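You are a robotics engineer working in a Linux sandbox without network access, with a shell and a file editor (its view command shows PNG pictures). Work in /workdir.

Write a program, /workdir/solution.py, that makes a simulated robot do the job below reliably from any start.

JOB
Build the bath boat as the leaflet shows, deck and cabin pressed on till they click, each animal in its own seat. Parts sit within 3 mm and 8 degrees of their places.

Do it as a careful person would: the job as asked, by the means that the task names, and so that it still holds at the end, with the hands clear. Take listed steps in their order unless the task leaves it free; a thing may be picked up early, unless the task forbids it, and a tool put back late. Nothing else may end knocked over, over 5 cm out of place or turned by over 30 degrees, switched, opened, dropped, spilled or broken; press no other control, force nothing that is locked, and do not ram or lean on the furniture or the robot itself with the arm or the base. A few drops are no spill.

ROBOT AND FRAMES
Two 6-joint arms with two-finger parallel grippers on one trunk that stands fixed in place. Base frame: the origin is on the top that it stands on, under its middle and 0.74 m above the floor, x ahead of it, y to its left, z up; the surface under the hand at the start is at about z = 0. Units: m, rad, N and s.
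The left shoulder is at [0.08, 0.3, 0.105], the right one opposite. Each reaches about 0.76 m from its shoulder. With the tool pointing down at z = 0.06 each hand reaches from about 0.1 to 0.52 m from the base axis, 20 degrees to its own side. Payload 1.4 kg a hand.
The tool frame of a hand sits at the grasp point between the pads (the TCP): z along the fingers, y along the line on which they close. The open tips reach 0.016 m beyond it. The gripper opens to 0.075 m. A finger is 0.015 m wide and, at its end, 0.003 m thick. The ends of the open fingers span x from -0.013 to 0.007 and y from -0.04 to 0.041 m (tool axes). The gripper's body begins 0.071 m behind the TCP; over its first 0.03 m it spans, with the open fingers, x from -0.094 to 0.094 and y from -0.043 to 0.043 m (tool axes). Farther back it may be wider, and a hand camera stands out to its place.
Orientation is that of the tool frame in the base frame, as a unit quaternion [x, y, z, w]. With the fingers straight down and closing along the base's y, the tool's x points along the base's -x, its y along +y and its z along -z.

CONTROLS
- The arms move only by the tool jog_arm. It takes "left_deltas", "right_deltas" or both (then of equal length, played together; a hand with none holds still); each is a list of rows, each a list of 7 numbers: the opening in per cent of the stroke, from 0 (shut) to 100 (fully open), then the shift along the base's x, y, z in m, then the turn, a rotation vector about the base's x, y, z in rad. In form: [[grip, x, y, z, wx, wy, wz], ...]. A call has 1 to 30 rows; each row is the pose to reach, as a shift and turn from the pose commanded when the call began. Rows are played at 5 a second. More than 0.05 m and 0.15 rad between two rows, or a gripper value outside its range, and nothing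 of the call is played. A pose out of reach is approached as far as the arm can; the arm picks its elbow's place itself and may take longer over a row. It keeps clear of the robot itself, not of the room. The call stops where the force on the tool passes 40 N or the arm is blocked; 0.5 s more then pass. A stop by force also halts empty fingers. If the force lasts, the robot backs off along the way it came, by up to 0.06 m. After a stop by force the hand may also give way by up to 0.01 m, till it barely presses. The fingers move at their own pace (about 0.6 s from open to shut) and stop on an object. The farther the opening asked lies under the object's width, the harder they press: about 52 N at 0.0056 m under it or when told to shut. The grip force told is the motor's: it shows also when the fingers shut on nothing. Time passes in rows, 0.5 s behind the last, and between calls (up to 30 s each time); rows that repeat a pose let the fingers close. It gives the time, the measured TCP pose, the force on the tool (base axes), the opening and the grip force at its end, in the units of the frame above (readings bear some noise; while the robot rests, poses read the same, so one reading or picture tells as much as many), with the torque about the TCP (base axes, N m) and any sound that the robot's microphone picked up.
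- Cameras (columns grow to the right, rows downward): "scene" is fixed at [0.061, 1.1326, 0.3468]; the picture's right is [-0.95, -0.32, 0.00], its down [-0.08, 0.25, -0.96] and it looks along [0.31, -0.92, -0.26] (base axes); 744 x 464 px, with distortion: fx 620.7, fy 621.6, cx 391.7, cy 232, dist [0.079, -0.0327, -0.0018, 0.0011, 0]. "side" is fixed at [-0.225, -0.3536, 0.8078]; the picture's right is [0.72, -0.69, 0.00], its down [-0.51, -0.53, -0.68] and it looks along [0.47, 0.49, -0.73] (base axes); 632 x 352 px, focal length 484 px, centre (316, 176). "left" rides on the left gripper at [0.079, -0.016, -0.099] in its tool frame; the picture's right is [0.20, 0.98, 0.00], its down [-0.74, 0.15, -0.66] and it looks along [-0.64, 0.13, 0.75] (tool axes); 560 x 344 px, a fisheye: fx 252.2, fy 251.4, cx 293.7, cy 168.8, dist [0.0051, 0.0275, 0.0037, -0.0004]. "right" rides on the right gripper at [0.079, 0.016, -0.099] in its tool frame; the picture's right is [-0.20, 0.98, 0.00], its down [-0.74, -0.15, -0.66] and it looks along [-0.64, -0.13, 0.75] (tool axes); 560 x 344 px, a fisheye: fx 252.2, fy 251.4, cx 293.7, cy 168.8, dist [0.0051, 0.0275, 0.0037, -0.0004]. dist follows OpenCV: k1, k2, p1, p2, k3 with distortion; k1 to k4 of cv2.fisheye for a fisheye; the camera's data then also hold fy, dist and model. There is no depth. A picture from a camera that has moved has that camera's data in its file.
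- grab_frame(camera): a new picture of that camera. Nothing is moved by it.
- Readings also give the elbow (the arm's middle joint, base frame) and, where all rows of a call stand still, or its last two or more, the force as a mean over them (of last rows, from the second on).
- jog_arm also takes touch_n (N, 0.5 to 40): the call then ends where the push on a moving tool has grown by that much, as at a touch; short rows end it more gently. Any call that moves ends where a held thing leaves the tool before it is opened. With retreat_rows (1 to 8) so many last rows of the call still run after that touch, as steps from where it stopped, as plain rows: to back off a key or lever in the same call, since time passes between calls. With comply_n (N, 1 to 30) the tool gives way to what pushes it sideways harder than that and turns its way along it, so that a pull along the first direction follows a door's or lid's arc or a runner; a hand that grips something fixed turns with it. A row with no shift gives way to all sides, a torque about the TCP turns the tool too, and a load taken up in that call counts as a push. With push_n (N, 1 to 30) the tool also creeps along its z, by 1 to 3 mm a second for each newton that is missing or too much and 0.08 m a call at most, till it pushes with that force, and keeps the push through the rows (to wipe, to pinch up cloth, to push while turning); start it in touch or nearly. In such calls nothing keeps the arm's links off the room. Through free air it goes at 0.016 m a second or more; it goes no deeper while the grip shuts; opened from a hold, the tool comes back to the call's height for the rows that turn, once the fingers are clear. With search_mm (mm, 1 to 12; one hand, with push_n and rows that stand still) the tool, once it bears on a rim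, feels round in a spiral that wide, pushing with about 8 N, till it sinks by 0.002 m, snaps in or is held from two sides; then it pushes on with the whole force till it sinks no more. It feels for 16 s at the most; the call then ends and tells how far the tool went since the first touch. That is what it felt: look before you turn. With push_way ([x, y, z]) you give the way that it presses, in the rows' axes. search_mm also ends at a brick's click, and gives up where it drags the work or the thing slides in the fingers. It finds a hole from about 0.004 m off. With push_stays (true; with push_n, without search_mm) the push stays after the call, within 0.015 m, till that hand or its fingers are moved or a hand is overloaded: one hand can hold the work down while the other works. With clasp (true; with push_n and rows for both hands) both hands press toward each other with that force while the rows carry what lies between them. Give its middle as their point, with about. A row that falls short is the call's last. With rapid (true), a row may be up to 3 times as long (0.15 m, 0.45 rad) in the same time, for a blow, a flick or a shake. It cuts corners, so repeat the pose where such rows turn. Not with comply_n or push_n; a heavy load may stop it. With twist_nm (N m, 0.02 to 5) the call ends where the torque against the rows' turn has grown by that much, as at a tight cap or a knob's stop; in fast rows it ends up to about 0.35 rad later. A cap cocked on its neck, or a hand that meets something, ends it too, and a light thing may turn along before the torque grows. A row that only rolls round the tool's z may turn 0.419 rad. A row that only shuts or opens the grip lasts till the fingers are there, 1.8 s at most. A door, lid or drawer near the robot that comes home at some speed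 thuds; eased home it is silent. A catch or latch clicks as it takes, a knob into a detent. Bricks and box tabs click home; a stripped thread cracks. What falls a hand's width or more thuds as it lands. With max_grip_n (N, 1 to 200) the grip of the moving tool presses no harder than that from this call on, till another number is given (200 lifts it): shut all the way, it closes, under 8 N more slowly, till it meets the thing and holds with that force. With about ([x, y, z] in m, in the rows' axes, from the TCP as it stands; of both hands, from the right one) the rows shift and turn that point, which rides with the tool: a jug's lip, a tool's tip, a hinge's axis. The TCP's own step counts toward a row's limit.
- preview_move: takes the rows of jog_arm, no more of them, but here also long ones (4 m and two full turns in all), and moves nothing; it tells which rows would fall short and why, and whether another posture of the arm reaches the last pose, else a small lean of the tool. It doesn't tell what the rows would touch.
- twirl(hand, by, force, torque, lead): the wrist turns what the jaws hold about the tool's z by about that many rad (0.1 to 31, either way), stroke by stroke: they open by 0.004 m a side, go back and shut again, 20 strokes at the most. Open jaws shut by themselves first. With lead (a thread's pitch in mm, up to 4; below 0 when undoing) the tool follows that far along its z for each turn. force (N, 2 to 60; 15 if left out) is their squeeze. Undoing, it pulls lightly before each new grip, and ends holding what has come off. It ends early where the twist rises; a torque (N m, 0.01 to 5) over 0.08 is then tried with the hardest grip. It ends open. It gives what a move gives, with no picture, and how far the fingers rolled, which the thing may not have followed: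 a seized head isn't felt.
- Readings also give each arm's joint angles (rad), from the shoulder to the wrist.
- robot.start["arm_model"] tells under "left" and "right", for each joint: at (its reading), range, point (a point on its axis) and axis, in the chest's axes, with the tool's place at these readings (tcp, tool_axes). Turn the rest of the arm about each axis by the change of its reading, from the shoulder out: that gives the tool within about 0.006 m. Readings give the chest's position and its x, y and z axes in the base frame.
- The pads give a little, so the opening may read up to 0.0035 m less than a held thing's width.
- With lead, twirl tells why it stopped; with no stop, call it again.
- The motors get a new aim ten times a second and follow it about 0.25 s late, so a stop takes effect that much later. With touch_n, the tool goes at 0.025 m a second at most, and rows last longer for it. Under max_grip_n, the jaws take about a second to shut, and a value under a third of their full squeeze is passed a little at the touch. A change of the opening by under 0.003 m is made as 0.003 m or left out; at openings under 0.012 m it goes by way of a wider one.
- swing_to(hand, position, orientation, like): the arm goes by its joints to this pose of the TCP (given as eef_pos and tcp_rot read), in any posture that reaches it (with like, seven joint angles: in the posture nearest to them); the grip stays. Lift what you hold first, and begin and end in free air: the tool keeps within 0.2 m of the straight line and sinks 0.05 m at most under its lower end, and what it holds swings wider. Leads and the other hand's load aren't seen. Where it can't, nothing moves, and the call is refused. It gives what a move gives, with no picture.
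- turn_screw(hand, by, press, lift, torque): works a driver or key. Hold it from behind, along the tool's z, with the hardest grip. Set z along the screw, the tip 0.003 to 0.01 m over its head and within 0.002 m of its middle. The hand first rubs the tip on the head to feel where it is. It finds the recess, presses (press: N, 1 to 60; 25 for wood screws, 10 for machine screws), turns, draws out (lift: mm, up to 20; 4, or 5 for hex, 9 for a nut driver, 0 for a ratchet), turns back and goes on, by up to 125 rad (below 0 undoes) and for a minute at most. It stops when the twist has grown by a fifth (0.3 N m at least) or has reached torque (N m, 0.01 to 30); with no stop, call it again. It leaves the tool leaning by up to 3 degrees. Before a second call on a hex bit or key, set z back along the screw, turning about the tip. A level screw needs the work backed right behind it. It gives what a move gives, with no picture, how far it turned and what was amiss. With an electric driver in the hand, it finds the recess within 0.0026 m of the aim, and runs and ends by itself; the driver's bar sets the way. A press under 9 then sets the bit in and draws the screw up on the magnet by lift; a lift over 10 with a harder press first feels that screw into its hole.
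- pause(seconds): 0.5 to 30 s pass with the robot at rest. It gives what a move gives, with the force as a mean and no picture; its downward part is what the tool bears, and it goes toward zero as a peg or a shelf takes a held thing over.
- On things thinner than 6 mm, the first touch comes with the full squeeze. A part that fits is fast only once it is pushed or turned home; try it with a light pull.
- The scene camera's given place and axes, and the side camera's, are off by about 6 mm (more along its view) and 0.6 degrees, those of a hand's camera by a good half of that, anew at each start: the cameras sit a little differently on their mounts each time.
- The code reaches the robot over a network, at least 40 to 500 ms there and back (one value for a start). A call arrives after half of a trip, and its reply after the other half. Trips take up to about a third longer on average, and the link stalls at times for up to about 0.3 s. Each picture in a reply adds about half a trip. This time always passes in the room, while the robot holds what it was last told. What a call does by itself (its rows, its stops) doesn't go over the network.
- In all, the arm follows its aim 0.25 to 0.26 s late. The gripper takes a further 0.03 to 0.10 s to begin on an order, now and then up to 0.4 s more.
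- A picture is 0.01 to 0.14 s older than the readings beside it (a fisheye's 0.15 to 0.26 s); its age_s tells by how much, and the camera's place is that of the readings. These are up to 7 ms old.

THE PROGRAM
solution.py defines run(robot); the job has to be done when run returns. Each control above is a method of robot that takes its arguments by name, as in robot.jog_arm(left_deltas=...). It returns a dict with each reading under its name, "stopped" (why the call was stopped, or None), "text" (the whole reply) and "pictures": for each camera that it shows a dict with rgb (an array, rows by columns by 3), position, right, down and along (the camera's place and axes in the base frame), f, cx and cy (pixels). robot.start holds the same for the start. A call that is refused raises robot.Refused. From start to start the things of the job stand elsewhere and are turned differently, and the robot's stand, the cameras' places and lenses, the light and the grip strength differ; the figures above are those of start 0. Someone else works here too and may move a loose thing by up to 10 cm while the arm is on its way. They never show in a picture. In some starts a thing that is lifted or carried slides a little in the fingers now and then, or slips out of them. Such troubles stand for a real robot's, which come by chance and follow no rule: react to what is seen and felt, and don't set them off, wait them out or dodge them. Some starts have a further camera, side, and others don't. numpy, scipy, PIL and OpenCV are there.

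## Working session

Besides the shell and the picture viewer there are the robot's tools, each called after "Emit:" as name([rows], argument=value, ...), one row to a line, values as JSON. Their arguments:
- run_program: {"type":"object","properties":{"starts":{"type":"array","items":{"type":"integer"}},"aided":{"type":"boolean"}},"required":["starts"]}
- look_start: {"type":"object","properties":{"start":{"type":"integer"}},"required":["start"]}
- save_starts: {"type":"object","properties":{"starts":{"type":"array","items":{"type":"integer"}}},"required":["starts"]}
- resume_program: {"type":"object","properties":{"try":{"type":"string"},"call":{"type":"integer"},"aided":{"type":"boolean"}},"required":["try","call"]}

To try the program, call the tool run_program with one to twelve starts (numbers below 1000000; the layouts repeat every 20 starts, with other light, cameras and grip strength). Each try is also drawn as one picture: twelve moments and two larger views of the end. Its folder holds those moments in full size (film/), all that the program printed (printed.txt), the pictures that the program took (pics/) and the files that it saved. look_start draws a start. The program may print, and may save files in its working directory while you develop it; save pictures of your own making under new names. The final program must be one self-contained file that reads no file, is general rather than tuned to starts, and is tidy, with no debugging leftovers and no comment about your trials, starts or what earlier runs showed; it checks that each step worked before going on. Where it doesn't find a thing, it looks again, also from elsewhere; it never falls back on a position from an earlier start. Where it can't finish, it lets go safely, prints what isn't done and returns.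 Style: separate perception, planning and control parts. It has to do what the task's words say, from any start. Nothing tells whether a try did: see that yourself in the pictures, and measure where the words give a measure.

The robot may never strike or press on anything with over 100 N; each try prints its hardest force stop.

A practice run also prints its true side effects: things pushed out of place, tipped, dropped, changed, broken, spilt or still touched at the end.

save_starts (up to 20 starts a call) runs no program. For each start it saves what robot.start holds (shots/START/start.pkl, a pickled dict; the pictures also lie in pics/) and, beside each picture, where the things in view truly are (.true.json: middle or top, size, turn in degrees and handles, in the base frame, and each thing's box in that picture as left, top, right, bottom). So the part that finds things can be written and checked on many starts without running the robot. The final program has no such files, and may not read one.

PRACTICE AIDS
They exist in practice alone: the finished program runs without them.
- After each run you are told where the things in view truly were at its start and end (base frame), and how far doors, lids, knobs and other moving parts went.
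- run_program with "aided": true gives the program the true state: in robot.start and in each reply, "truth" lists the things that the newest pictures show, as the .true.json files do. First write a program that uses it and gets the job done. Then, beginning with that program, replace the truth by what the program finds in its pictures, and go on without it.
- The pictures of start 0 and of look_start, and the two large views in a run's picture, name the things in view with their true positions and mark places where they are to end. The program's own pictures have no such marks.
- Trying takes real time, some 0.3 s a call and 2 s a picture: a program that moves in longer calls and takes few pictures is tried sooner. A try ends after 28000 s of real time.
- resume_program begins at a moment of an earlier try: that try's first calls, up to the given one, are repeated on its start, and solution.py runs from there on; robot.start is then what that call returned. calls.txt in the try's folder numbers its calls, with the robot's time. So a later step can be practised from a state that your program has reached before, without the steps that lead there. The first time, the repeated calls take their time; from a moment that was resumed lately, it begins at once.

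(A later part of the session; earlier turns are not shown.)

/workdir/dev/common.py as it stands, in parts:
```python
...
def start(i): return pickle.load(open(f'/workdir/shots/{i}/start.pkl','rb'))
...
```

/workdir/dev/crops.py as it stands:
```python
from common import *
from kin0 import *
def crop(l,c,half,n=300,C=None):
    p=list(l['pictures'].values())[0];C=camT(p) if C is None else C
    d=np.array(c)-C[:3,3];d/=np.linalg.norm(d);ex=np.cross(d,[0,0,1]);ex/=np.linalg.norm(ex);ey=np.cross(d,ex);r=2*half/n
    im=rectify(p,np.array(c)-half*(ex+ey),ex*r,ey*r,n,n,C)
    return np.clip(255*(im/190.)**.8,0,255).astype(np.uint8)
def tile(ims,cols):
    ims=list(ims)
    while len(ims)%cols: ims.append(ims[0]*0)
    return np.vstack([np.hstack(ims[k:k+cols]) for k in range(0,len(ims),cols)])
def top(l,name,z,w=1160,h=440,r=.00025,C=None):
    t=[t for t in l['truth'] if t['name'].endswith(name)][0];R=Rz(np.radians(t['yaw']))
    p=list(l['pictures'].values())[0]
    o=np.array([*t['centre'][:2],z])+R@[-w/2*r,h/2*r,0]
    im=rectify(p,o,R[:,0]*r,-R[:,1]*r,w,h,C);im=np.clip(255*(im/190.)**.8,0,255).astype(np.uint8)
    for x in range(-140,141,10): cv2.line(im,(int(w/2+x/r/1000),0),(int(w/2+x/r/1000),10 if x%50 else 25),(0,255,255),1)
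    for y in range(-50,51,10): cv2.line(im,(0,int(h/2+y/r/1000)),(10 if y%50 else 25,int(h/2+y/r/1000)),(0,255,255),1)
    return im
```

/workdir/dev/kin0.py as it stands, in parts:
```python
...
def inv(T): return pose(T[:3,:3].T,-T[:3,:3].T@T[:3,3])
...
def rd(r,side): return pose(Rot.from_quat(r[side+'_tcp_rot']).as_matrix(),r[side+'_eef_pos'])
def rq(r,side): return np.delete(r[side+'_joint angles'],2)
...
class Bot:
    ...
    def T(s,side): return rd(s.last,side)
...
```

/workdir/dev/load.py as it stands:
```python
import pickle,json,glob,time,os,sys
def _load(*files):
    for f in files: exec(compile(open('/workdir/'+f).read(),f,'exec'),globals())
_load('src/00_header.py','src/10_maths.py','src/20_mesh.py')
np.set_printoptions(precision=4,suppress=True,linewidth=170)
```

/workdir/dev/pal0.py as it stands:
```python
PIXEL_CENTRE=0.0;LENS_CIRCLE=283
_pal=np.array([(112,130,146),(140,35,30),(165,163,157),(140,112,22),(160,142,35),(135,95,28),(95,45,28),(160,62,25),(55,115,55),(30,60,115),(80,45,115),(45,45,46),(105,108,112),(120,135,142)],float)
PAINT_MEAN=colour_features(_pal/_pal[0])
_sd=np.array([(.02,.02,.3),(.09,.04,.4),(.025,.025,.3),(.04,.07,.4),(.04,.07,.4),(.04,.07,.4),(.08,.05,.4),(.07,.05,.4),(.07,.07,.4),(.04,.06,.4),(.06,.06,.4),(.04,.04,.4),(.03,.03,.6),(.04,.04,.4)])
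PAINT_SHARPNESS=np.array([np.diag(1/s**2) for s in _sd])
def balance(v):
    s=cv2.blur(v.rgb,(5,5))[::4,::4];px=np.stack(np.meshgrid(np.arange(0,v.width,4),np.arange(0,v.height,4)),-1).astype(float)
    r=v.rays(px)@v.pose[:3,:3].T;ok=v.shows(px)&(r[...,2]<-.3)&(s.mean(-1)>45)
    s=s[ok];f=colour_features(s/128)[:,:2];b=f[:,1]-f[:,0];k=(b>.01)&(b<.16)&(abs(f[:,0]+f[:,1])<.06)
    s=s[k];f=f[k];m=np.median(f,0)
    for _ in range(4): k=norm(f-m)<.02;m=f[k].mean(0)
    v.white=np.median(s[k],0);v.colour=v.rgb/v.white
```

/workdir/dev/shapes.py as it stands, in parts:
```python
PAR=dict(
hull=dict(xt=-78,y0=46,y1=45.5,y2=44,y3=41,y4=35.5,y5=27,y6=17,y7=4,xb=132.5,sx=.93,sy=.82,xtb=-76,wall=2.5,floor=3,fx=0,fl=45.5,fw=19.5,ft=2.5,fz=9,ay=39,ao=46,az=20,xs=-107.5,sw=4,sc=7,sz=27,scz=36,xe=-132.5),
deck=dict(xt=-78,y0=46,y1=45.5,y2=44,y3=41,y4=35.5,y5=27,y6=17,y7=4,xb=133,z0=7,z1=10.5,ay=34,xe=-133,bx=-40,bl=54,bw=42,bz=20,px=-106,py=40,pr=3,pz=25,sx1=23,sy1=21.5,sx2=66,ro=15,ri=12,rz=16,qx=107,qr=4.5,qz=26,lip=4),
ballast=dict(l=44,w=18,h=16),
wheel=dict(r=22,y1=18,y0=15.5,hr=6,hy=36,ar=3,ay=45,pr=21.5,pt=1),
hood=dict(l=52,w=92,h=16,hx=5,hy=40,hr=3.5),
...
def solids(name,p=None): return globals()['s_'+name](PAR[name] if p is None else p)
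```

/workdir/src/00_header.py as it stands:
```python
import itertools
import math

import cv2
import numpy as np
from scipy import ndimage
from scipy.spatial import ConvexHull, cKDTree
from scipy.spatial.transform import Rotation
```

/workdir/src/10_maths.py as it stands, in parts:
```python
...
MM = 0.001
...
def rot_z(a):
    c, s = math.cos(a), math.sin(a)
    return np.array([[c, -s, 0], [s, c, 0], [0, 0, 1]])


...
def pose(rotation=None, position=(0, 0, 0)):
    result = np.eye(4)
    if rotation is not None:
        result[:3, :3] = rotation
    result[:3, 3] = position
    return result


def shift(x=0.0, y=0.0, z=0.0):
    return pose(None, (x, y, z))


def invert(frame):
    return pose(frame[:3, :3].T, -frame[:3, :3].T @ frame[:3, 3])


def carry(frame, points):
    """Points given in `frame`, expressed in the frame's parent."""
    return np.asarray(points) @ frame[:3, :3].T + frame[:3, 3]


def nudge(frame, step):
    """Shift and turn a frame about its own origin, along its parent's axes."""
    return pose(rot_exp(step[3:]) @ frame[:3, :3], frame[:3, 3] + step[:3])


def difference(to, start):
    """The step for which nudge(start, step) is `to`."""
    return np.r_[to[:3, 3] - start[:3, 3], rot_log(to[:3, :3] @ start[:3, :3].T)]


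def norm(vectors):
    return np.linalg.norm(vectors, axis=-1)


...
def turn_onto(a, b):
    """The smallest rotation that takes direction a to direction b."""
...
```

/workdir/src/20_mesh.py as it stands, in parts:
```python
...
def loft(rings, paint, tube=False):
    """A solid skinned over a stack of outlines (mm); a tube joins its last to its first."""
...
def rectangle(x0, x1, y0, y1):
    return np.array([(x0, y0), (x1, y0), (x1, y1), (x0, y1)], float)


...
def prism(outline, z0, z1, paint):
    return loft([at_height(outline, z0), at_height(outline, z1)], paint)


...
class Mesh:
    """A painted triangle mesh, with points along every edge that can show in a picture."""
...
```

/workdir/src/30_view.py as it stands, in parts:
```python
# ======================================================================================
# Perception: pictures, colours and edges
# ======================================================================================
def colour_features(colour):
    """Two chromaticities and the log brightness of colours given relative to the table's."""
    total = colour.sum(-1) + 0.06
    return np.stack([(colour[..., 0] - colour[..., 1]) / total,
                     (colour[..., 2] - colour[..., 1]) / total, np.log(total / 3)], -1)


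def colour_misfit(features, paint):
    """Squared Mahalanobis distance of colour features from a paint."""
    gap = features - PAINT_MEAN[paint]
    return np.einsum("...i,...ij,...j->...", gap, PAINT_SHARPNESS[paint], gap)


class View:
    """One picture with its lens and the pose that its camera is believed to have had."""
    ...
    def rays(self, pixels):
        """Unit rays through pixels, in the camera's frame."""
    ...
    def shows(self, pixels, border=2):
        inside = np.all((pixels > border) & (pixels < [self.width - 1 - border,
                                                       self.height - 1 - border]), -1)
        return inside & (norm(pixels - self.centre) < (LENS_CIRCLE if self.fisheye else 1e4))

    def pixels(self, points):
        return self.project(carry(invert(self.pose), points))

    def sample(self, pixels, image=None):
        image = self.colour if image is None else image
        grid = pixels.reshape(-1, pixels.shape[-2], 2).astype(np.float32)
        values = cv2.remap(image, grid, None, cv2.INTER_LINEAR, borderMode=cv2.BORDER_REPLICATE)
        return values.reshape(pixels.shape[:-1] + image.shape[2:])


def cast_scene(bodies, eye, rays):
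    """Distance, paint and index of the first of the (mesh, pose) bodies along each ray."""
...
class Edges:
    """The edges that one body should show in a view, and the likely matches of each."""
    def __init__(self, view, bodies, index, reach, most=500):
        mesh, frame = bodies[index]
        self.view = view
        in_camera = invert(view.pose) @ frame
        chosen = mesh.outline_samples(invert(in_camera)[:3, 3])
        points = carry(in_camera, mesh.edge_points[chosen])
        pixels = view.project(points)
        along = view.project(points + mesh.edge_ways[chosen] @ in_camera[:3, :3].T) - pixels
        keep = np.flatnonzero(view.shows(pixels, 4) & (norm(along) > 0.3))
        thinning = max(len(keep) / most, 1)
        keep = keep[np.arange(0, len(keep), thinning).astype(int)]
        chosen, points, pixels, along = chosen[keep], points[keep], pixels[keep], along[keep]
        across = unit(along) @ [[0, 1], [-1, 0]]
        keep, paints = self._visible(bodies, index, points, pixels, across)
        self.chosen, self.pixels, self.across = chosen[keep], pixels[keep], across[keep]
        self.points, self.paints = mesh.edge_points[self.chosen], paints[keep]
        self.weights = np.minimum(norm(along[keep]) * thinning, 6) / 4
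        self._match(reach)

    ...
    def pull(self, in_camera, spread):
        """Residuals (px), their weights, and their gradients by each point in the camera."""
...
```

```bash
cd /workdir/dev; sed -i 's/LENS_CIRCLE=283/LENS_CIRCLE=292/' pal0.py; cat >> shapes.py <<'E'
PAR['finger']=dict(zt=19,zk=-5,zs=-44,zb=-57,xf0=0,xf1=0,xf2=0,xb0=-10,xb1=-22,xb2=-60,xb3=-80,yo0=2,yo1=7,yo2=25,yo3=25,yi0=0,yi1=0,yi2=3,yi3=4,yb0=0,yb1=0,yb2=0,ybo=.5)
def s_finger(p,sg=1):
    R=[]
    for z,xf,xb,yi,yo,yb in [(p['zb'],p['xf2'],p['xb3'],p['yi3'],p['yo3'],p['yb2']),(p['zs'],p['xf2'],p['xb2'],p['yi2'],p['yo2'],p['yb2']),(p['zk'],p['xf1'],p['xb1'],p['yi1'],p['yo1'],p['yb1']),(p['zt'],p['xf0'],p['xb0'],p['yi0'],p['yo0'],p['yb0'])]:
        R.append([(xb,yb*sg,z),(xf,yi*sg,z),(xf,yo*sg,z),(xb,(yb+(yo-yb)*p['ybo'])*sg,z)])
    return [loft(R,BLACK)]
def s_palm(): return [prism(rectangle(-94,4,-64,64),-135,-54,BLACK)]
MOUNT={s:pose(Rotation.from_matrix(np.array([[.203*g,-.7386,-.643],[.9792,.1533*g,.133*g],[0,-.6566,.7543]])).as_matrix(),(.079,-.0164*g,-.0988)) for s,g in (('left',1),('right',-1))}
def overlay(v,bodies,idx=None,scale=3,edges=None,box=None):
    im=np.clip(255*(v.colour*np.array([112,130,146])/190.)**.8,0,255).astype(np.uint8)[:,:,::-1]
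    im=cv2.resize(im,None,fx=scale,fy=scale,interpolation=cv2.INTER_CUBIC)
    for i in (range(len(bodies)) if idx is None else idx):
        e=Edges(v,bodies,i,2,most=3000);r,w,_,_=e.pull(invert(v.pose)@bodies[i][1],.8)
        for u,ww in zip(e.pixels,w/e.weights): cv2.circle(im,tuple(((u+.5)*scale*16-8).round().astype(int)),12,(0,255,0) if ww>.3 else (255,0,255),-1,cv2.LINE_AA,4)
    return im
def shape_jac(fn,p,keys,mesh):
    out={}
    for k in keys:
        q=dict(p);q[k]+=.01
        c=np.concatenate([s[0] for s in fn(q)])*MM;d=(c-mesh.corners)/.01
        out[k]=d[mesh.edge_ends[:,0]]*(1-mesh.edge_share[:,None])+d[mesh.edge_ends[:,1]]*mesh.edge_share[:,None]
    return out
E
cat > fitfinger.py <<'E'
import load;load._load('src/30_view.py','dev/pal0.py','dev/shapes.py')
from load import *
from crops import tile
from common import start
V=[]
for i in range(20):
    s=start(i)
    for side in MOUNT:
        v=View(s['pictures'][side]);balance(v);V.append((v,(i,side),s[side+'_width']))
for l in pickle.load(open('../runs/004_start13/log.pkl','rb'))[:14]:
    side=list(l['pictures'])[0];v=View(l['pictures'][side]);v.colour=v.rgb/(np.array([112,130,146]));V.append((v,(13,side),l['read'][side+'_width']))
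for f,i in (('005_start13',13),('006_start8',8)):
  for l in pickle.load(open(f'../runs/{f}/log.pkl','rb'))[::8]:
    side=list(l['pictures'])[0];v=View(l['pictures'][side]);balance(v);V.append((v,(i,side),l['read'][side+'_width']))
M={k:MOUNT[k[1]].copy() for _,k,_ in V};K=list(M);p=PAR['finger'];p0=dict(p);keys=list(p);palm=Mesh(s_palm())
for it,reach in enumerate([14,10,6,4,3,2,2,2,2,2]):
    ms=[Mesh(s_finger(p,g)) for g in (1,-1)];J=[shape_jac(lambda q:s_finger(q,g),p,keys,m) for g,m in zip((1,-1),ms)]
    n=6*len(K)+len(keys);H=np.zeros((n,n));b=np.zeros(n);res=[]
    for v,k,w in V:
        v.pose=M[k];B=[(ms[0],shift(y=w/2)),(ms[1],shift(y=-w/2)),(palm,np.eye(4))]
        for i in (0,1):
            e=Edges(v,B,i,reach);r,wt,g,P=e.pull(invert(v.pose)@B[i][1],max(reach/2.5,.7));wt=wt*(e.paints[:,0]!=e.paints[:,1])
            gw=g@v.pose[:3,:3].T;Pw=P@v.pose[:3,:3].T
            A=np.c_[-gw,-np.cross(Pw,gw),np.array([np.sum(J[i][q][e.chosen]*gw,1) for q in keys]).T];ix=np.r_[6*K.index(k)+np.arange(6),6*len(K)+np.arange(len(keys))]
            H[np.ix_(ix,ix)]+=A.T@(A*wt[:,None]);b[ix]+=A.T@(r*wt);res.append(np.c_[r,wt,e.weights])
    for j,k in enumerate(K):
        iw=1/np.r_[[.003]*3,[.005]*3]**2;s=slice(6*j,6*j+6);H[s,s]+=np.diag(iw);b[s]-=iw*difference(M[k],MOUNT[k[1]])
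    for j,q in enumerate(keys):
        iw=1/(.02 if it<3 else 4)**2;H[6*len(K)+j,6*len(K)+j]+=iw;b[6*len(K)+j]-=iw*(p[q]-p0[q])
    d=np.linalg.solve(H,b)
    for j,k in enumerate(K): M[k]=nudge(M[k],d[6*j:6*j+6])
    for j,q in enumerate(keys): p[q]+=d[6*len(K)+j]
    res=np.concatenate(res);print(it,np.sqrt(np.average(res[:,0]**2,weights=res[:,1])),res[:,1].sum()/res[:,2].sum())
print({k:round(float(x),2) for k,x in p.items()})
D=np.array([difference(M[k],MOUNT[k[1]]) for k in K])*1000;print(D.mean(0),D.std(0));print(D[K.index((13,'left'))],D[K.index((13,'right'))])
pickle.dump((p,M),open('finger.pkl','wb'))
ims=[]
for j in (0,17,40,41,46,51):
    v,k,w=V[j];v.pose=M[k];B=[(ms[0],shift(y=w/2)),(ms[1],shift(y=-w/2)),(palm,np.eye(4))];ims.append(overlay(v,B,(0,1))[330:900,330:1380])
cv2.imwrite('v/a.png',cv2.resize(tile(ims,2),None,fx=.8,fy=.8,interpolation=cv2.INTER_AREA))
E
time python3 fitfinger.py
```

```text
0 4.073418088056901 0.4751498782956165
1 1.3145081749095642 0.5044548970604702
2 0.9926838807007398 0.5017968581541248
3 0.9186736686438347 0.49302810174205275
4 0.48142986645455665 0.4290644421709199
5 0.3503726088261921 0.4234277010048381
6 0.3498668939071186 0.42370559186145756
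7 0.34849509288973096 0.42769823852632627
8 0.33935117688182387 0.4261397799380417
9 0.35007094206816236 0.427581399911685
{'zt': 14.81, 'zk': -11.93, 'zs': -50.39, 'zb': -56.64, 'xf0': 6.65, 'xf1': 7.3, 'xf2': 4.75, 'xb0': -4.91, 'xb1': -28.87, 'xb2': -65.39, 'xb3': -80.0, 'yo0': 2.36, 'yo1': 6.68, 'yo2': 25.2, 'yo3': 25.09, 'yi0': -0.42, 'yi1': 0.7, 'yi2': 3.07, 'yi3': 3.66, 'yb0': -0.5, 'yb1': 0.41, 'yb2': 3.72, 'ybo': 0.5}
[-0.162   0.0319  0.2413 -1.502  -0.2739  0.3244] [3.1129 2.1361 3.3048 2.959  2.0876 2.5298]
[ 5.8456  0.2954 -5.3456 -4.808  -2.5356  2.2341] [ 1.1024 -0.2514  1.3234 -0.0752 -0.1914 -5.6197]
real	0m10.530s
user	0m9.003s
sys	0m0.960s
```

View /workdir/dev/v/a.png

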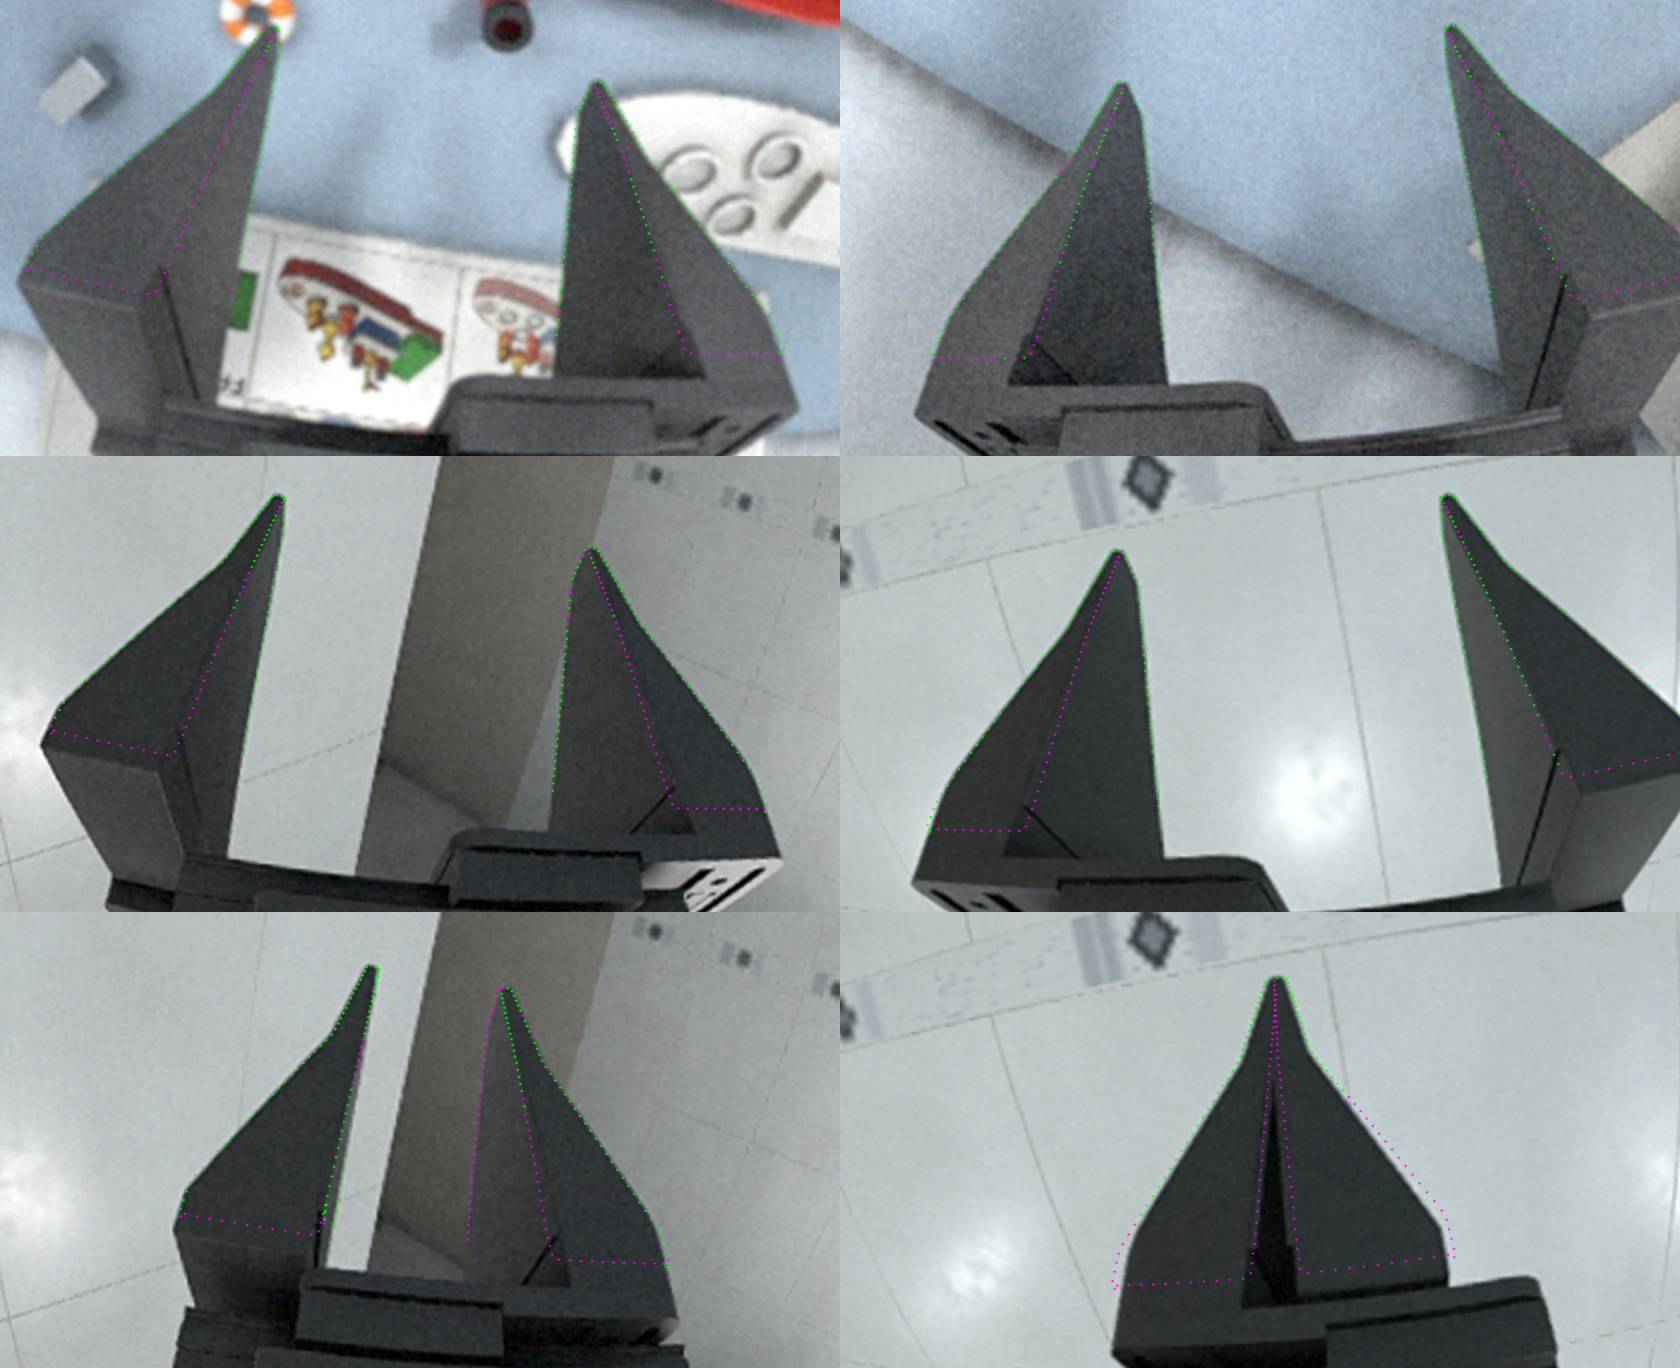

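```bash
cd /workdir/dev; sed -i 's/\[:14\]:/[:10]*3:/' fitfinger.py; sed -i 's/for j in (0,17,40,41,46,51)/for j in (0,17,40,41,46,49)/' fitfinger.py; python3 fitfinger.py | tail -3
cat > ba_init.py <<'E'
import load;load._load('src/30_view.py','dev/pal0.py','dev/shapes.py')
from load import *
from kin0 import rd,rq
pf,M=pickle.load(open('finger.pkl','rb'));FING=[Mesh(s_finger(pf,g)) for g in (1,-1)];PALM=Mesh(s_palm())
NAME={'boat hull':'hull','ballast weight':'ballast','paddle wheel':'wheel','wheel hood':'hood','cabin roof':'roof','boat funnel':'funnel','flag mast':'mast','toy lifebuoy':'buoy','toy lion':'lion','toy giraffe':'giraffe','toy fox':'fox','boat deck':'deck','boat cabin':'cabin'}
OFF={'mast':-.0085,'lion':.001,'fox':.004,'giraffe':.003}
def hand(T,w): return [(FING[0],T@shift(y=w/2)),(FING[1],T@shift(y=-w/2)),(PALM,T)]
def truth_pose(t):
    n=NAME[t['name']];return pose(rot_z(np.radians(t['yaw'])),[*t['centre'][:2],0])@shift(-OFF.get(n,0))
def fitcam(v,B,idx,T0,reaches,sig=(.006,.05),hb=None):
    for reach in reaches:
        BB=B+(hb(v.pose) if hb else []);E=[Edges(v,BB,i,reach,200) for i in idx]
        for sp in (reach/2,reach/3,max(reach/4,.6)):
            iw=1/np.repeat(sig,3)**2;H=np.diag(iw);b=-iw*difference(v.pose,T0)
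            for i,e in zip(idx,E):
                r,w,g,P=e.pull(invert(v.pose)@B[i][1],sp);gw=g@v.pose[:3,:3].T;Pw=P@v.pose[:3,:3].T;A=np.c_[-gw,-np.cross(Pw,gw)];w=w/max(sp,1)**2
                H+=A.T@(A*w[:,None]);b+=A.T@(r*w)
            v.pose=nudge(v.pose,np.linalg.solve(H,b))
    return sum(e.pull(invert(v.pose)@B[i][1],.8)[1].sum() for i,e in zip(idx,E))/(1e-9+sum(e.weights.sum() for e in E))
if __name__=='__main__':
  ME={n:Mesh(solids(n)) for n in PAR if n!='finger'};out=[]
  for f,st in (('005_start13',13),('006_start8',8)):
    for li,l in enumerate(pickle.load(open(f'../runs/{f}/log.pkl','rb'))):
        side=list(l['pictures'])[0];v=View(l['pictures'][side]);balance(v);mount=M[(st,side)];T=rd(l['read'],side);v.pose=T@mount;w=l['read'][side+'_width']
        th=[t for t in l['truth'] if t['name'] in NAME and t['tilt']<2];B=[(ME[NAME[t['name']]],truth_pose(t)) for t in th]
        px=np.stack(np.meshgrid(np.arange(0,560,3),np.arange(0,344,3)),-1).astype(float);R=v.rays(px).reshape(-1,3)@v.pose[:3,:3].T
        dep,pa,ow=cast_scene(B,v.pose[:3,3],R);hd=cast_scene(hand(T,w),v.pose[:3,3],R)[0].reshape(px.shape[:2]);pa=pa.reshape(px.shape[:2])
        F=colour_features(v.sample(px));ok=np.isinf(hd)&v.shows(px);sc=0
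        lt=colour_misfit(F,TABLE)
        for k in np.unique(pa):
            if k in(TABLE,BLACK): continue
            llr=(np.clip(np.minimum(lt,16)-colour_misfit(F,k),-6,6)*ok).astype(np.float32)
            sc=sc+cv2.matchTemplate(np.pad(llr,12),(pa==k).astype(np.float32),cv2.TM_CCORR)
        dy,dx=(np.array(np.unravel_index(np.argmax(sc),sc.shape))-12)*3
        c=px[pa>0].mean(0);a,b=v.rays(np.array([c,c+[dx,dy]]));T0=v.pose.copy();v.pose[:3,:3]=v.pose[:3,:3]@turn_onto(b,a)
        idx=[i for i in range(len(B)) if (ow==i).sum()>8]
        s=fitcam(v,B,idx,T0,(12,8,6,4,3),hb=lambda C:hand(C@invert(mount),w))
        out.append(dict(v=v,st=st,side=side,li=li,tag=l['tag'],T=T,q=rq(l['read'],side),w=w,th=th,idx=idx,sup=s,mount=mount,cmd=l['cmd'][side]))
        if li%12==0: print(st,li,l['tag'],round(s,2),(difference(v.pose@invert(mount),T)*[1e3,1e3,1e3,57.3,57.3,57.3]).round(1),v.white)
  for o in out: o['v'].rgb=o['v'].rgb.astype(np.uint8);o['v'].colour=None
  pickle.dump(out,open('views.pkl','wb'))
E
time python3 ba_init.py
```

```text
{'zt': 15.69, 'zk': -11.19, 'zs': -50.18, 'zb': -56.67, 'xf0': 6.1, 'xf1': 6.69, 'xf2': 4.82, 'xb0': -5.54, 'xb1': -29.2, 'xb2': -65.72, 'xb3': -80.0, 'yo0': 2.67, 'yo1': 7.1, 'yo2': 25.07, 'yo3': 25.31, 'yi0': -0.14, 'yi1': 0.74, 'yi2': 3.22, 'yi3': 3.78, 'yb0': -0.21, 'yb1': 0.6, 'yb2': 3.82, 'ybo': 0.5}
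[-0.1289  0.0387  0.2158 -1.4553 -0.2751  0.3307] [3.1206 2.1382 3.3239 2.896  2.1174 2.235 ]
[ 5.9079  0.0833 -5.3606 -4.6381 -2.6545  1.1643] [ 1.2206 -0.0062  1.2561  0.0252 -0.751  -4.5355]
13 0 hull 0.4 [-0.8 -2.3  0.1 -1.7  1.4  0.7] [ 82.    93.12 100.32]Traceback (most recent call last):
  File "/workdir/dev/ba_init.py", line 37, in <module>
    s=fitcam(v,B,idx,T0,(12,8,6,4,3),hb=lambda C:hand(C@invert(mount),w))
  File "/workdir/dev/ba_init.py", line 12, in fitcam
    BB=B+(hb(v.pose) if hb else []);E=[Edges(v,BB,i,reach,200) for i in idx]
                                       ~~~~~^^^^^^^^^^^^^^^^^^
  File "src/30_view.py", line 101, in __init__
IndexError: index 577 is out of bounds for axis 0 with size 577

real	0m3.168s
user	0m2.882s
sys	0m0.137s
```

```bash
cd /workdir/dev; sed -i 's/keep = keep\[np.arange(0, len(keep), thinning).astype(int)\]/keep = keep[np.arange(0, len(keep) - 0.5, thinning).astype(int)]/' ../src/30_view.py; time python3 ba_init.py
cat > ba.py <<'E'
from ba_init import *
from crops import tile
def loadviews(f='views.pkl'):
    O=pickle.load(open(f,'rb'))
    for o in O: o['v'].colour=o['v'].rgb/o['v'].white
    return O
def key(o,t): return (o['st'],t['name'],tuple(t['centre']))
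FIX={'hull':('xe',),'deck':('xe',),'ballast':(),'roof':()}
def run_ba(O,P,OB,reaches,sig=1.5,verbose=True,use=lambda o:o['sup']>.25):
    names=[n for n in P if n!='finger'];keys=[(n,k) for n in names for k in P[n] if k not in FIX.get(n,())];P0={n:dict(P[n]) for n in names}
    for o in O:
        for t in o['th']: OB.setdefault(key(o,t),truth_pose(t))
    KO=list(OB);T0={key(o,t):truth_pose(t) for o in O for t in o['th']}
    for reach in reaches:
        ME={n:Mesh(solids(n,P[n])) for n in names};SJ={n:shape_jac(globals()['s_'+n],P[n],[k for m,k in keys if m==n],ME[n]) for n in names}
        N=len(keys)+3*len(KO);H=np.zeros((N,N));b=np.zeros(N);back=[];stat={n:np.zeros(3) for n in names}
        for o in O:
            v=o['v'];B=[(ME[NAME[t['name']]],OB[key(o,t)]) for t in o['th']];BB=B+hand(v.pose@invert(o['mount']),o['w'])
            iw=1/np.repeat((.01,.06),3)**2;Hc=np.diag(iw);bc=-iw*difference(v.pose,o['T']@o['mount']);X=np.zeros((6,N));good=use(o);tot=np.zeros(2)
            for i in o['idx']:
                n=NAME[o['th'][i]['name']];T=B[i][1]
                if norm(T[:3,3]-v.pose[:3,3])>.45: continue
                e=Edges(v,BB,i,reach,400)
                if not len(e.points): continue
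                r,w,g,Pc=e.pull(invert(v.pose)@T,max(reach/2.5,.6));gw=g@v.pose[:3,:3].T;Pw=Pc@v.pose[:3,:3].T;A=np.c_[-gw,-np.cross(Pw,gw)]
                Hc+=A.T@(A*w[:,None]);bc+=A.T@(r*w);tot+=[w.sum(),e.weights.sum()]
                if not good: continue
                gl=gw@T[:3,:3];ks=[j for j,(m,k) in enumerate(keys) if m==n];ko=len(keys)+3*KO.index(key(o,o['th'][i]))
                S=np.c_[np.array([np.sum(SJ[n][keys[j][1]][e.chosen]*gl,1) for j in ks]).T,gw[:,:2],np.cross(e.points,gl)[:,2]];ix=np.r_[ks,ko+np.arange(3)]
                H[np.ix_(ix,ix)]+=S.T@(S*w[:,None]);b[ix]+=S.T@(r*w);X[:,ix]+=A.T@(S*w[:,None]);stat[n]+=[(w*r*r).sum(),w.sum(),e.weights.sum()]
            Hi=np.linalg.inv(Hc);H-=X.T@Hi@X;b-=X.T@Hi@bc;back.append((Hi,bc,X));o['sup']=tot[0]/(tot[1]+1e-9);o['cov']=Hi
        for j,(n,k) in enumerate(keys):
            s=.02 if k in('sx','sy') and n=='hull' else .1 if k=='ph' else sig;H[j,j]+=1/s**2;b[j]-=(P[n][k]-P0[n][k])/s**2
        for j,k in enumerate(KO):
            n=NAME[k[1]];s=np.array([.0003,.0003,.005] if n not in OFF else [.002,.002,.005])/3;ix=len(keys)+3*j+np.arange(3);H[ix,ix]+=1/s**2
            if k in T0: b[ix]-=difference(OB[k],T0[k])[[0,1,5]]/s**2
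        d=np.linalg.solve(H,b)
        for j,(n,k) in enumerate(keys): P[n][k]=float(P[n][k]+d[j])
        for j,k in enumerate(KO): x=d[len(keys)+3*j:][:3];OB[k]=nudge(OB[k],np.array([x[0],x[1],0,0,0,x[2]]))
        for o,(Hi,bc,X) in zip(O,back): o['v'].pose=nudge(o['v'].pose,Hi@(bc-X@d))
        if verbose: print(reach,' '.join(f'{n} {np.sqrt(s[0]/(s[1]+1e-9)):.2f}/{s[1]/(s[2]+1e-9):.2f}' for n,s in stat.items()),flush=True)
def save(O,P,OB):
    c=[o['v'].colour for o in O]
    for o in O:o['v'].colour=None
    pickle.dump(O,open('views2.pkl','wb'));pickle.dump((P,OB),open('par.pkl','wb'))
    for o,x in zip(O,c):o['v'].colour=x
def show(P):
    for n in P:
        if n!='finger': print(n,' '.join(f'{k}={x:.2f}' for k,x in P[n].items()))
def ov(o,P,OB,name,half=90,scale=4,dots=True):
    ME={n:Mesh(solids(n,P[n])) for n in P if n!='finger'};v=o['v'];B=[(ME[NAME[t['name']]],OB[key(o,t)]) for t in o['th']]
    ii=[i for i,t in enumerate(o['th']) if NAME[t['name']]==name];i=min(ii,key=lambda i:norm(B[i][1][:3,3]-v.pose[:3,3]))
    im=overlay(v,B+hand(v.pose@invert(o['mount']),o['w']),[i] if dots else [],scale);c=v.pixels(carry(B[i][1],B[i][0].middle))
    return cv2.getRectSubPix(im,(2*half*scale,)*2,tuple(map(float,(c+.5)*scale)))
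if __name__=='__main__':
    O=loadviews();print(np.histogram([o['sup'] for o in O]));PAR['buoy']['ph']=0.;OB={}
    run_ba(O,PAR,OB,(8,6,5,4,4,3,3,2));show(PAR);save(O,PAR,OB)
E
time python3 ba.py
```

```text
13 0 hull 0.4 [-0.8 -2.3  0.1 -1.7  1.4  0.7] [ 82.    93.12 100.32]
13 12 hull 0.39 [-0.1  2.5 -4.8 -0.1  1.2  0.2] [ 90.   100.38 107.64]
13 24 hull 0.39 [ 1.8  0.7 -1.6  0.8  1.3  0.9] [ 86.32  97.   104.7 ]
13 36 deck 0.42 [ 1.2 -0.6 -1.2 -0.9  1.   1.2] [ 83.34  94.78 102.08]
13 48 paddle 0.42 [ 0.5 -5.6 -1.9 -2.7  0.2  0.6] [ 90.4  103.32 111.8 ]
13 60 roof 0.55 [ 6.9 -7.4 -1.2 -2.3 -0.2  0.4] [102.12 116.36 126.72]
13 72 weight 0.37 [ 2.7 -3.4  2.2 -1.1 -0.1  0.9] [ 97.8  109.6  117.38]
13 84 mast 0.41 [-0.8  4.7  0.6  0.1  1.5  1. ] [79.34 89.52 96.4 ]
13 96 lion 0.44 [ 0.7  6.2 -4.8  0.8  1.8  0.7] [ 82.24  93.88 101.16]
13 108 cabin 0.38 [ 0.8 -8.1 -6.3 -2.6 -0.4  1. ] [ 92.   105.62 115.26]
13 120 fox 0.44 [ 1.7  4.7 -5.9  1.3  0.6 -0. ] [79.28 90.48 97.84]
13 132 giraffe 0.42 [ 2.4  7.5 -3.2  1.3 -0.   1. ] [ 86.48  98.72 106.6 ]
13 144 hood 0.47 [ 0.6 -1.3 -3.1 -1.   3.6 -0.2] [66.28 79.16 85.88]
8 0 cabin 0.47 [ 6.2  9.8 -0.5  3.4  1.7  3.5] [74.6  84.84 89.8 ]
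8 12 deck 0.37 [-1.9 -2.4 -6.1 -3.9  4.2  1.7] [57.52 65.76 68.76]
8 24 deck 0.45 [ 2.5 -1.9 -3.8 -2.2  0.3  2.9] [81.94 93.4  98.88]
8 36 deck 0.44 [-1.1 -3.5 -2.  -2.5  0.4  3.7] [79.84 91.36 97.2 ]
8 48 lion 0.4 [ 15.7 -14.9  -8.8  -4.1  -0.5   2.5] [ 94.16 103.64 110.6 ]
8 60 fox 0.4 [ 17.4 -12.  -22.6  -5.6  -0.8   0.6] [ 97.44 107.2  114.36]
8 72 giraffe 0.24 [ 11.9 -11.  -17.2  -5.1  -1.1   0.4] [103.88 112.18 118.24]
8 84 hood 0.21 [  5.1 -16.   -8.9  -7.5   0.2  -3. ] [82.86 92.04 98.24]
(array([ 6,  8, 14,  9, 24, 88, 56, 29,  4,  4]), array([0.0914, 0.1482, 0.2049, 0.2617, 0.3184, 0.3752, 0.432 , 0.4887, 0.5455, 0.6023, 0.659 ]))
8 hull 1.07/0.47 deck 1.04/0.57 ballast 1.07/0.52 wheel 1.65/0.50 hood 0.96/0.54 cabin 1.03/0.56 roof 1.19/0.58 funnel 0.90/0.63 mast 1.88/0.56 buoy 1.24/0.56 lion 1.50/0.62 fox 1.64/0.53 giraffe 2.30/0.42
6 hull 0.79/0.45 deck 0.74/0.56 ballast 0.75/0.47 wheel 0.97/0.49 hood 1.01/0.53 cabin 0.83/0.53 roof 0.74/0.58 funnel 0.70/0.57 mast 1.03/0.56 buoy 1.07/0.48 lion 0.77/0.62 fox 1.06/0.46 giraffe 1.40/0.43
5 hull 0.69/0.44 deck 0.65/0.55 ballast 0.61/0.46 wheel 0.77/0.48 hood 0.83/0.52 cabin 0.72/0.52 roof 0.61/0.58 funnel 0.60/0.57 mast 0.70/0.58 buoy 0.85/0.48 lion 0.63/0.63 fox 0.82/0.46 giraffe 1.09/0.46
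4 hull 0.63/0.43 deck 0.59/0.54 ballast 0.52/0.45 wheel 0.67/0.47 hood 0.71/0.52 cabin 0.62/0.52 roof 0.54/0.57 funnel 0.52/0.56 mast 0.51/0.60 buoy 0.68/0.47 lion 0.56/0.63 fox 0.68/0.46 giraffe 0.81/0.47
4 hull 0.60/0.43 deck 0.56/0.55 ballast 0.52/0.45 wheel 0.62/0.48 hood 0.65/0.53 cabin 0.61/0.52 roof 0.52/0.57 funnel 0.50/0.57 mast 0.47/0.60 buoy 0.65/0.48 lion 0.53/0.63 fox 0.64/0.47 giraffe 0.72/0.48
3 hull 0.58/0.41 deck 0.54/0.52 ballast 0.45/0.43 wheel 0.56/0.46 hood 0.58/0.51 cabin 0.54/0.50 roof 0.49/0.56 funnel 0.45/0.55 mast 0.45/0.59 buoy 0.54/0.46 lion 0.50/0.62 fox 0.56/0.45 giraffe 0.60/0.47
3 hull 0.55/0.42 deck 0.51/0.53 ballast 0.44/0.44 wheel 0.54/0.47 hood 0.50/0.53 cabin 0.52/0.51 roof 0.49/0.56 funnel 0.42/0.58 mast 0.41/0.60 buoy 0.47/0.49 lion 0.49/0.63 fox 0.53/0.48 giraffe 0.57/0.52
2 hull 0.50/0.38 deck 0.47/0.50 ballast 0.41/0.41 wheel 0.48/0.44 hood 0.42/0.51 cabin 0.44/0.49 roof 0.46/0.53 funnel 0.37/0.56 mast 0.38/0.58 buoy 0.43/0.48 lion 0.45/0.60 fox 0.46/0.45 giraffe 0.47/0.49
hull xt=-78.92 y0=45.36 y1=45.42 y2=44.02 y3=41.40 y4=36.34 y5=28.18 y6=17.93 y7=7.15 xb=132.08 sx=0.94 sy=0.84 xtb=-71.82 wall=2.35 floor=3.98 fx=1.41 fl=45.53 fw=20.83 ft=1.49 fz=9.15 ay=37.54 ao=44.44 az=19.33 xs=-107.58 sw=3.52 sc=5.99 sz=26.71 scz=35.89 xe=-132.50
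deck xt=-78.82 y0=45.81 y1=45.91 y2=44.64 y3=42.06 y4=37.14 y5=29.10 y6=19.38 y7=7.00 xb=132.87 z0=5.08 z1=9.30 ay=34.09 xe=-133.00 bx=-39.17 bl=53.57 bw=39.38 bz=19.01 px=-107.04 py=39.93 pr=2.86 pz=23.29 sx1=22.15 sy1=21.57 sx2=64.30 ro=15.12 ri=12.78 rz=15.87 qx=107.01 qr=4.76 qz=25.36 lip=9.76
ballast l=43.05 w=16.85 h=15.80
wheel r=22.98 y1=21.01 y0=17.98 hr=5.94 hy=36.82 ar=2.92 ay=44.62 pr=22.06 pt=1.00
hood l=51.77 w=91.86 h=15.57 hx=3.96 hy=41.03 hr=0.50
cabin l=59.83 w=47.70 h=33.29 t=3.01 pz=19.55 pr=5.88 px=16.95 py=10.02
roof l=67.78 w=53.63 z0=6.63 z1=10.78 pl=48.68 pw=27.42 px=22.14 pr=4.80 pz=23.17 mr=2.76 mz=23.26
funnel r=8.73 rb=9.24 zb=25.87 h=34.01 ri=5.25
mast r=8.82 z1=13.33 z2=18.26 pr=3.41 bz=67.78 br=4.52 fx=-24.81 fz0=46.83 fz1=64.72 fzt=55.75
buoy R=10.81 r=5.01 ph=0.00
lion r=11.84 z1=19.40 r2=7.70 z2=26.48 hz=35.57 hr=12.08 mx=-1.96 mR=12.50 mr=5.00 sx=9.85 sz=32.62 nx=13.20 nz=34.72 ex=10.47 ey=4.92 ez=39.55
fox r=11.75 z1=19.56 r2=7.77 z2=26.50 hz=35.77 hr=11.99 ex0=0.12 ey0=6.65 ez0=43.98 ex1=-0.02 ey1=8.88 ez1=54.50 er=3.30 sz=33.28 sr=6.87 nx=18.87 nz=32.87 ex=10.56 ey=4.94 ez=39.50 bz=13.43
giraffe r=11.84 z1=19.68 r2=7.36 z2=26.73 nr=5.52 hx=0.05 hz=57.54 hr=12.08 sx=10.26 sz=53.47 sa=6.92 sb=6.92 sc=5.47 ax=-0.90 ay=13.12 az=63.28 ox=0.14 oy=4.41 oz=69.99 ex=10.56 ey=5.01 ez=56.72
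real	1m4.213s
user	1m0.431s
sys	0m1.706s

real	1m11.660s
user	1m8.717s
sys	0m1.479s
```

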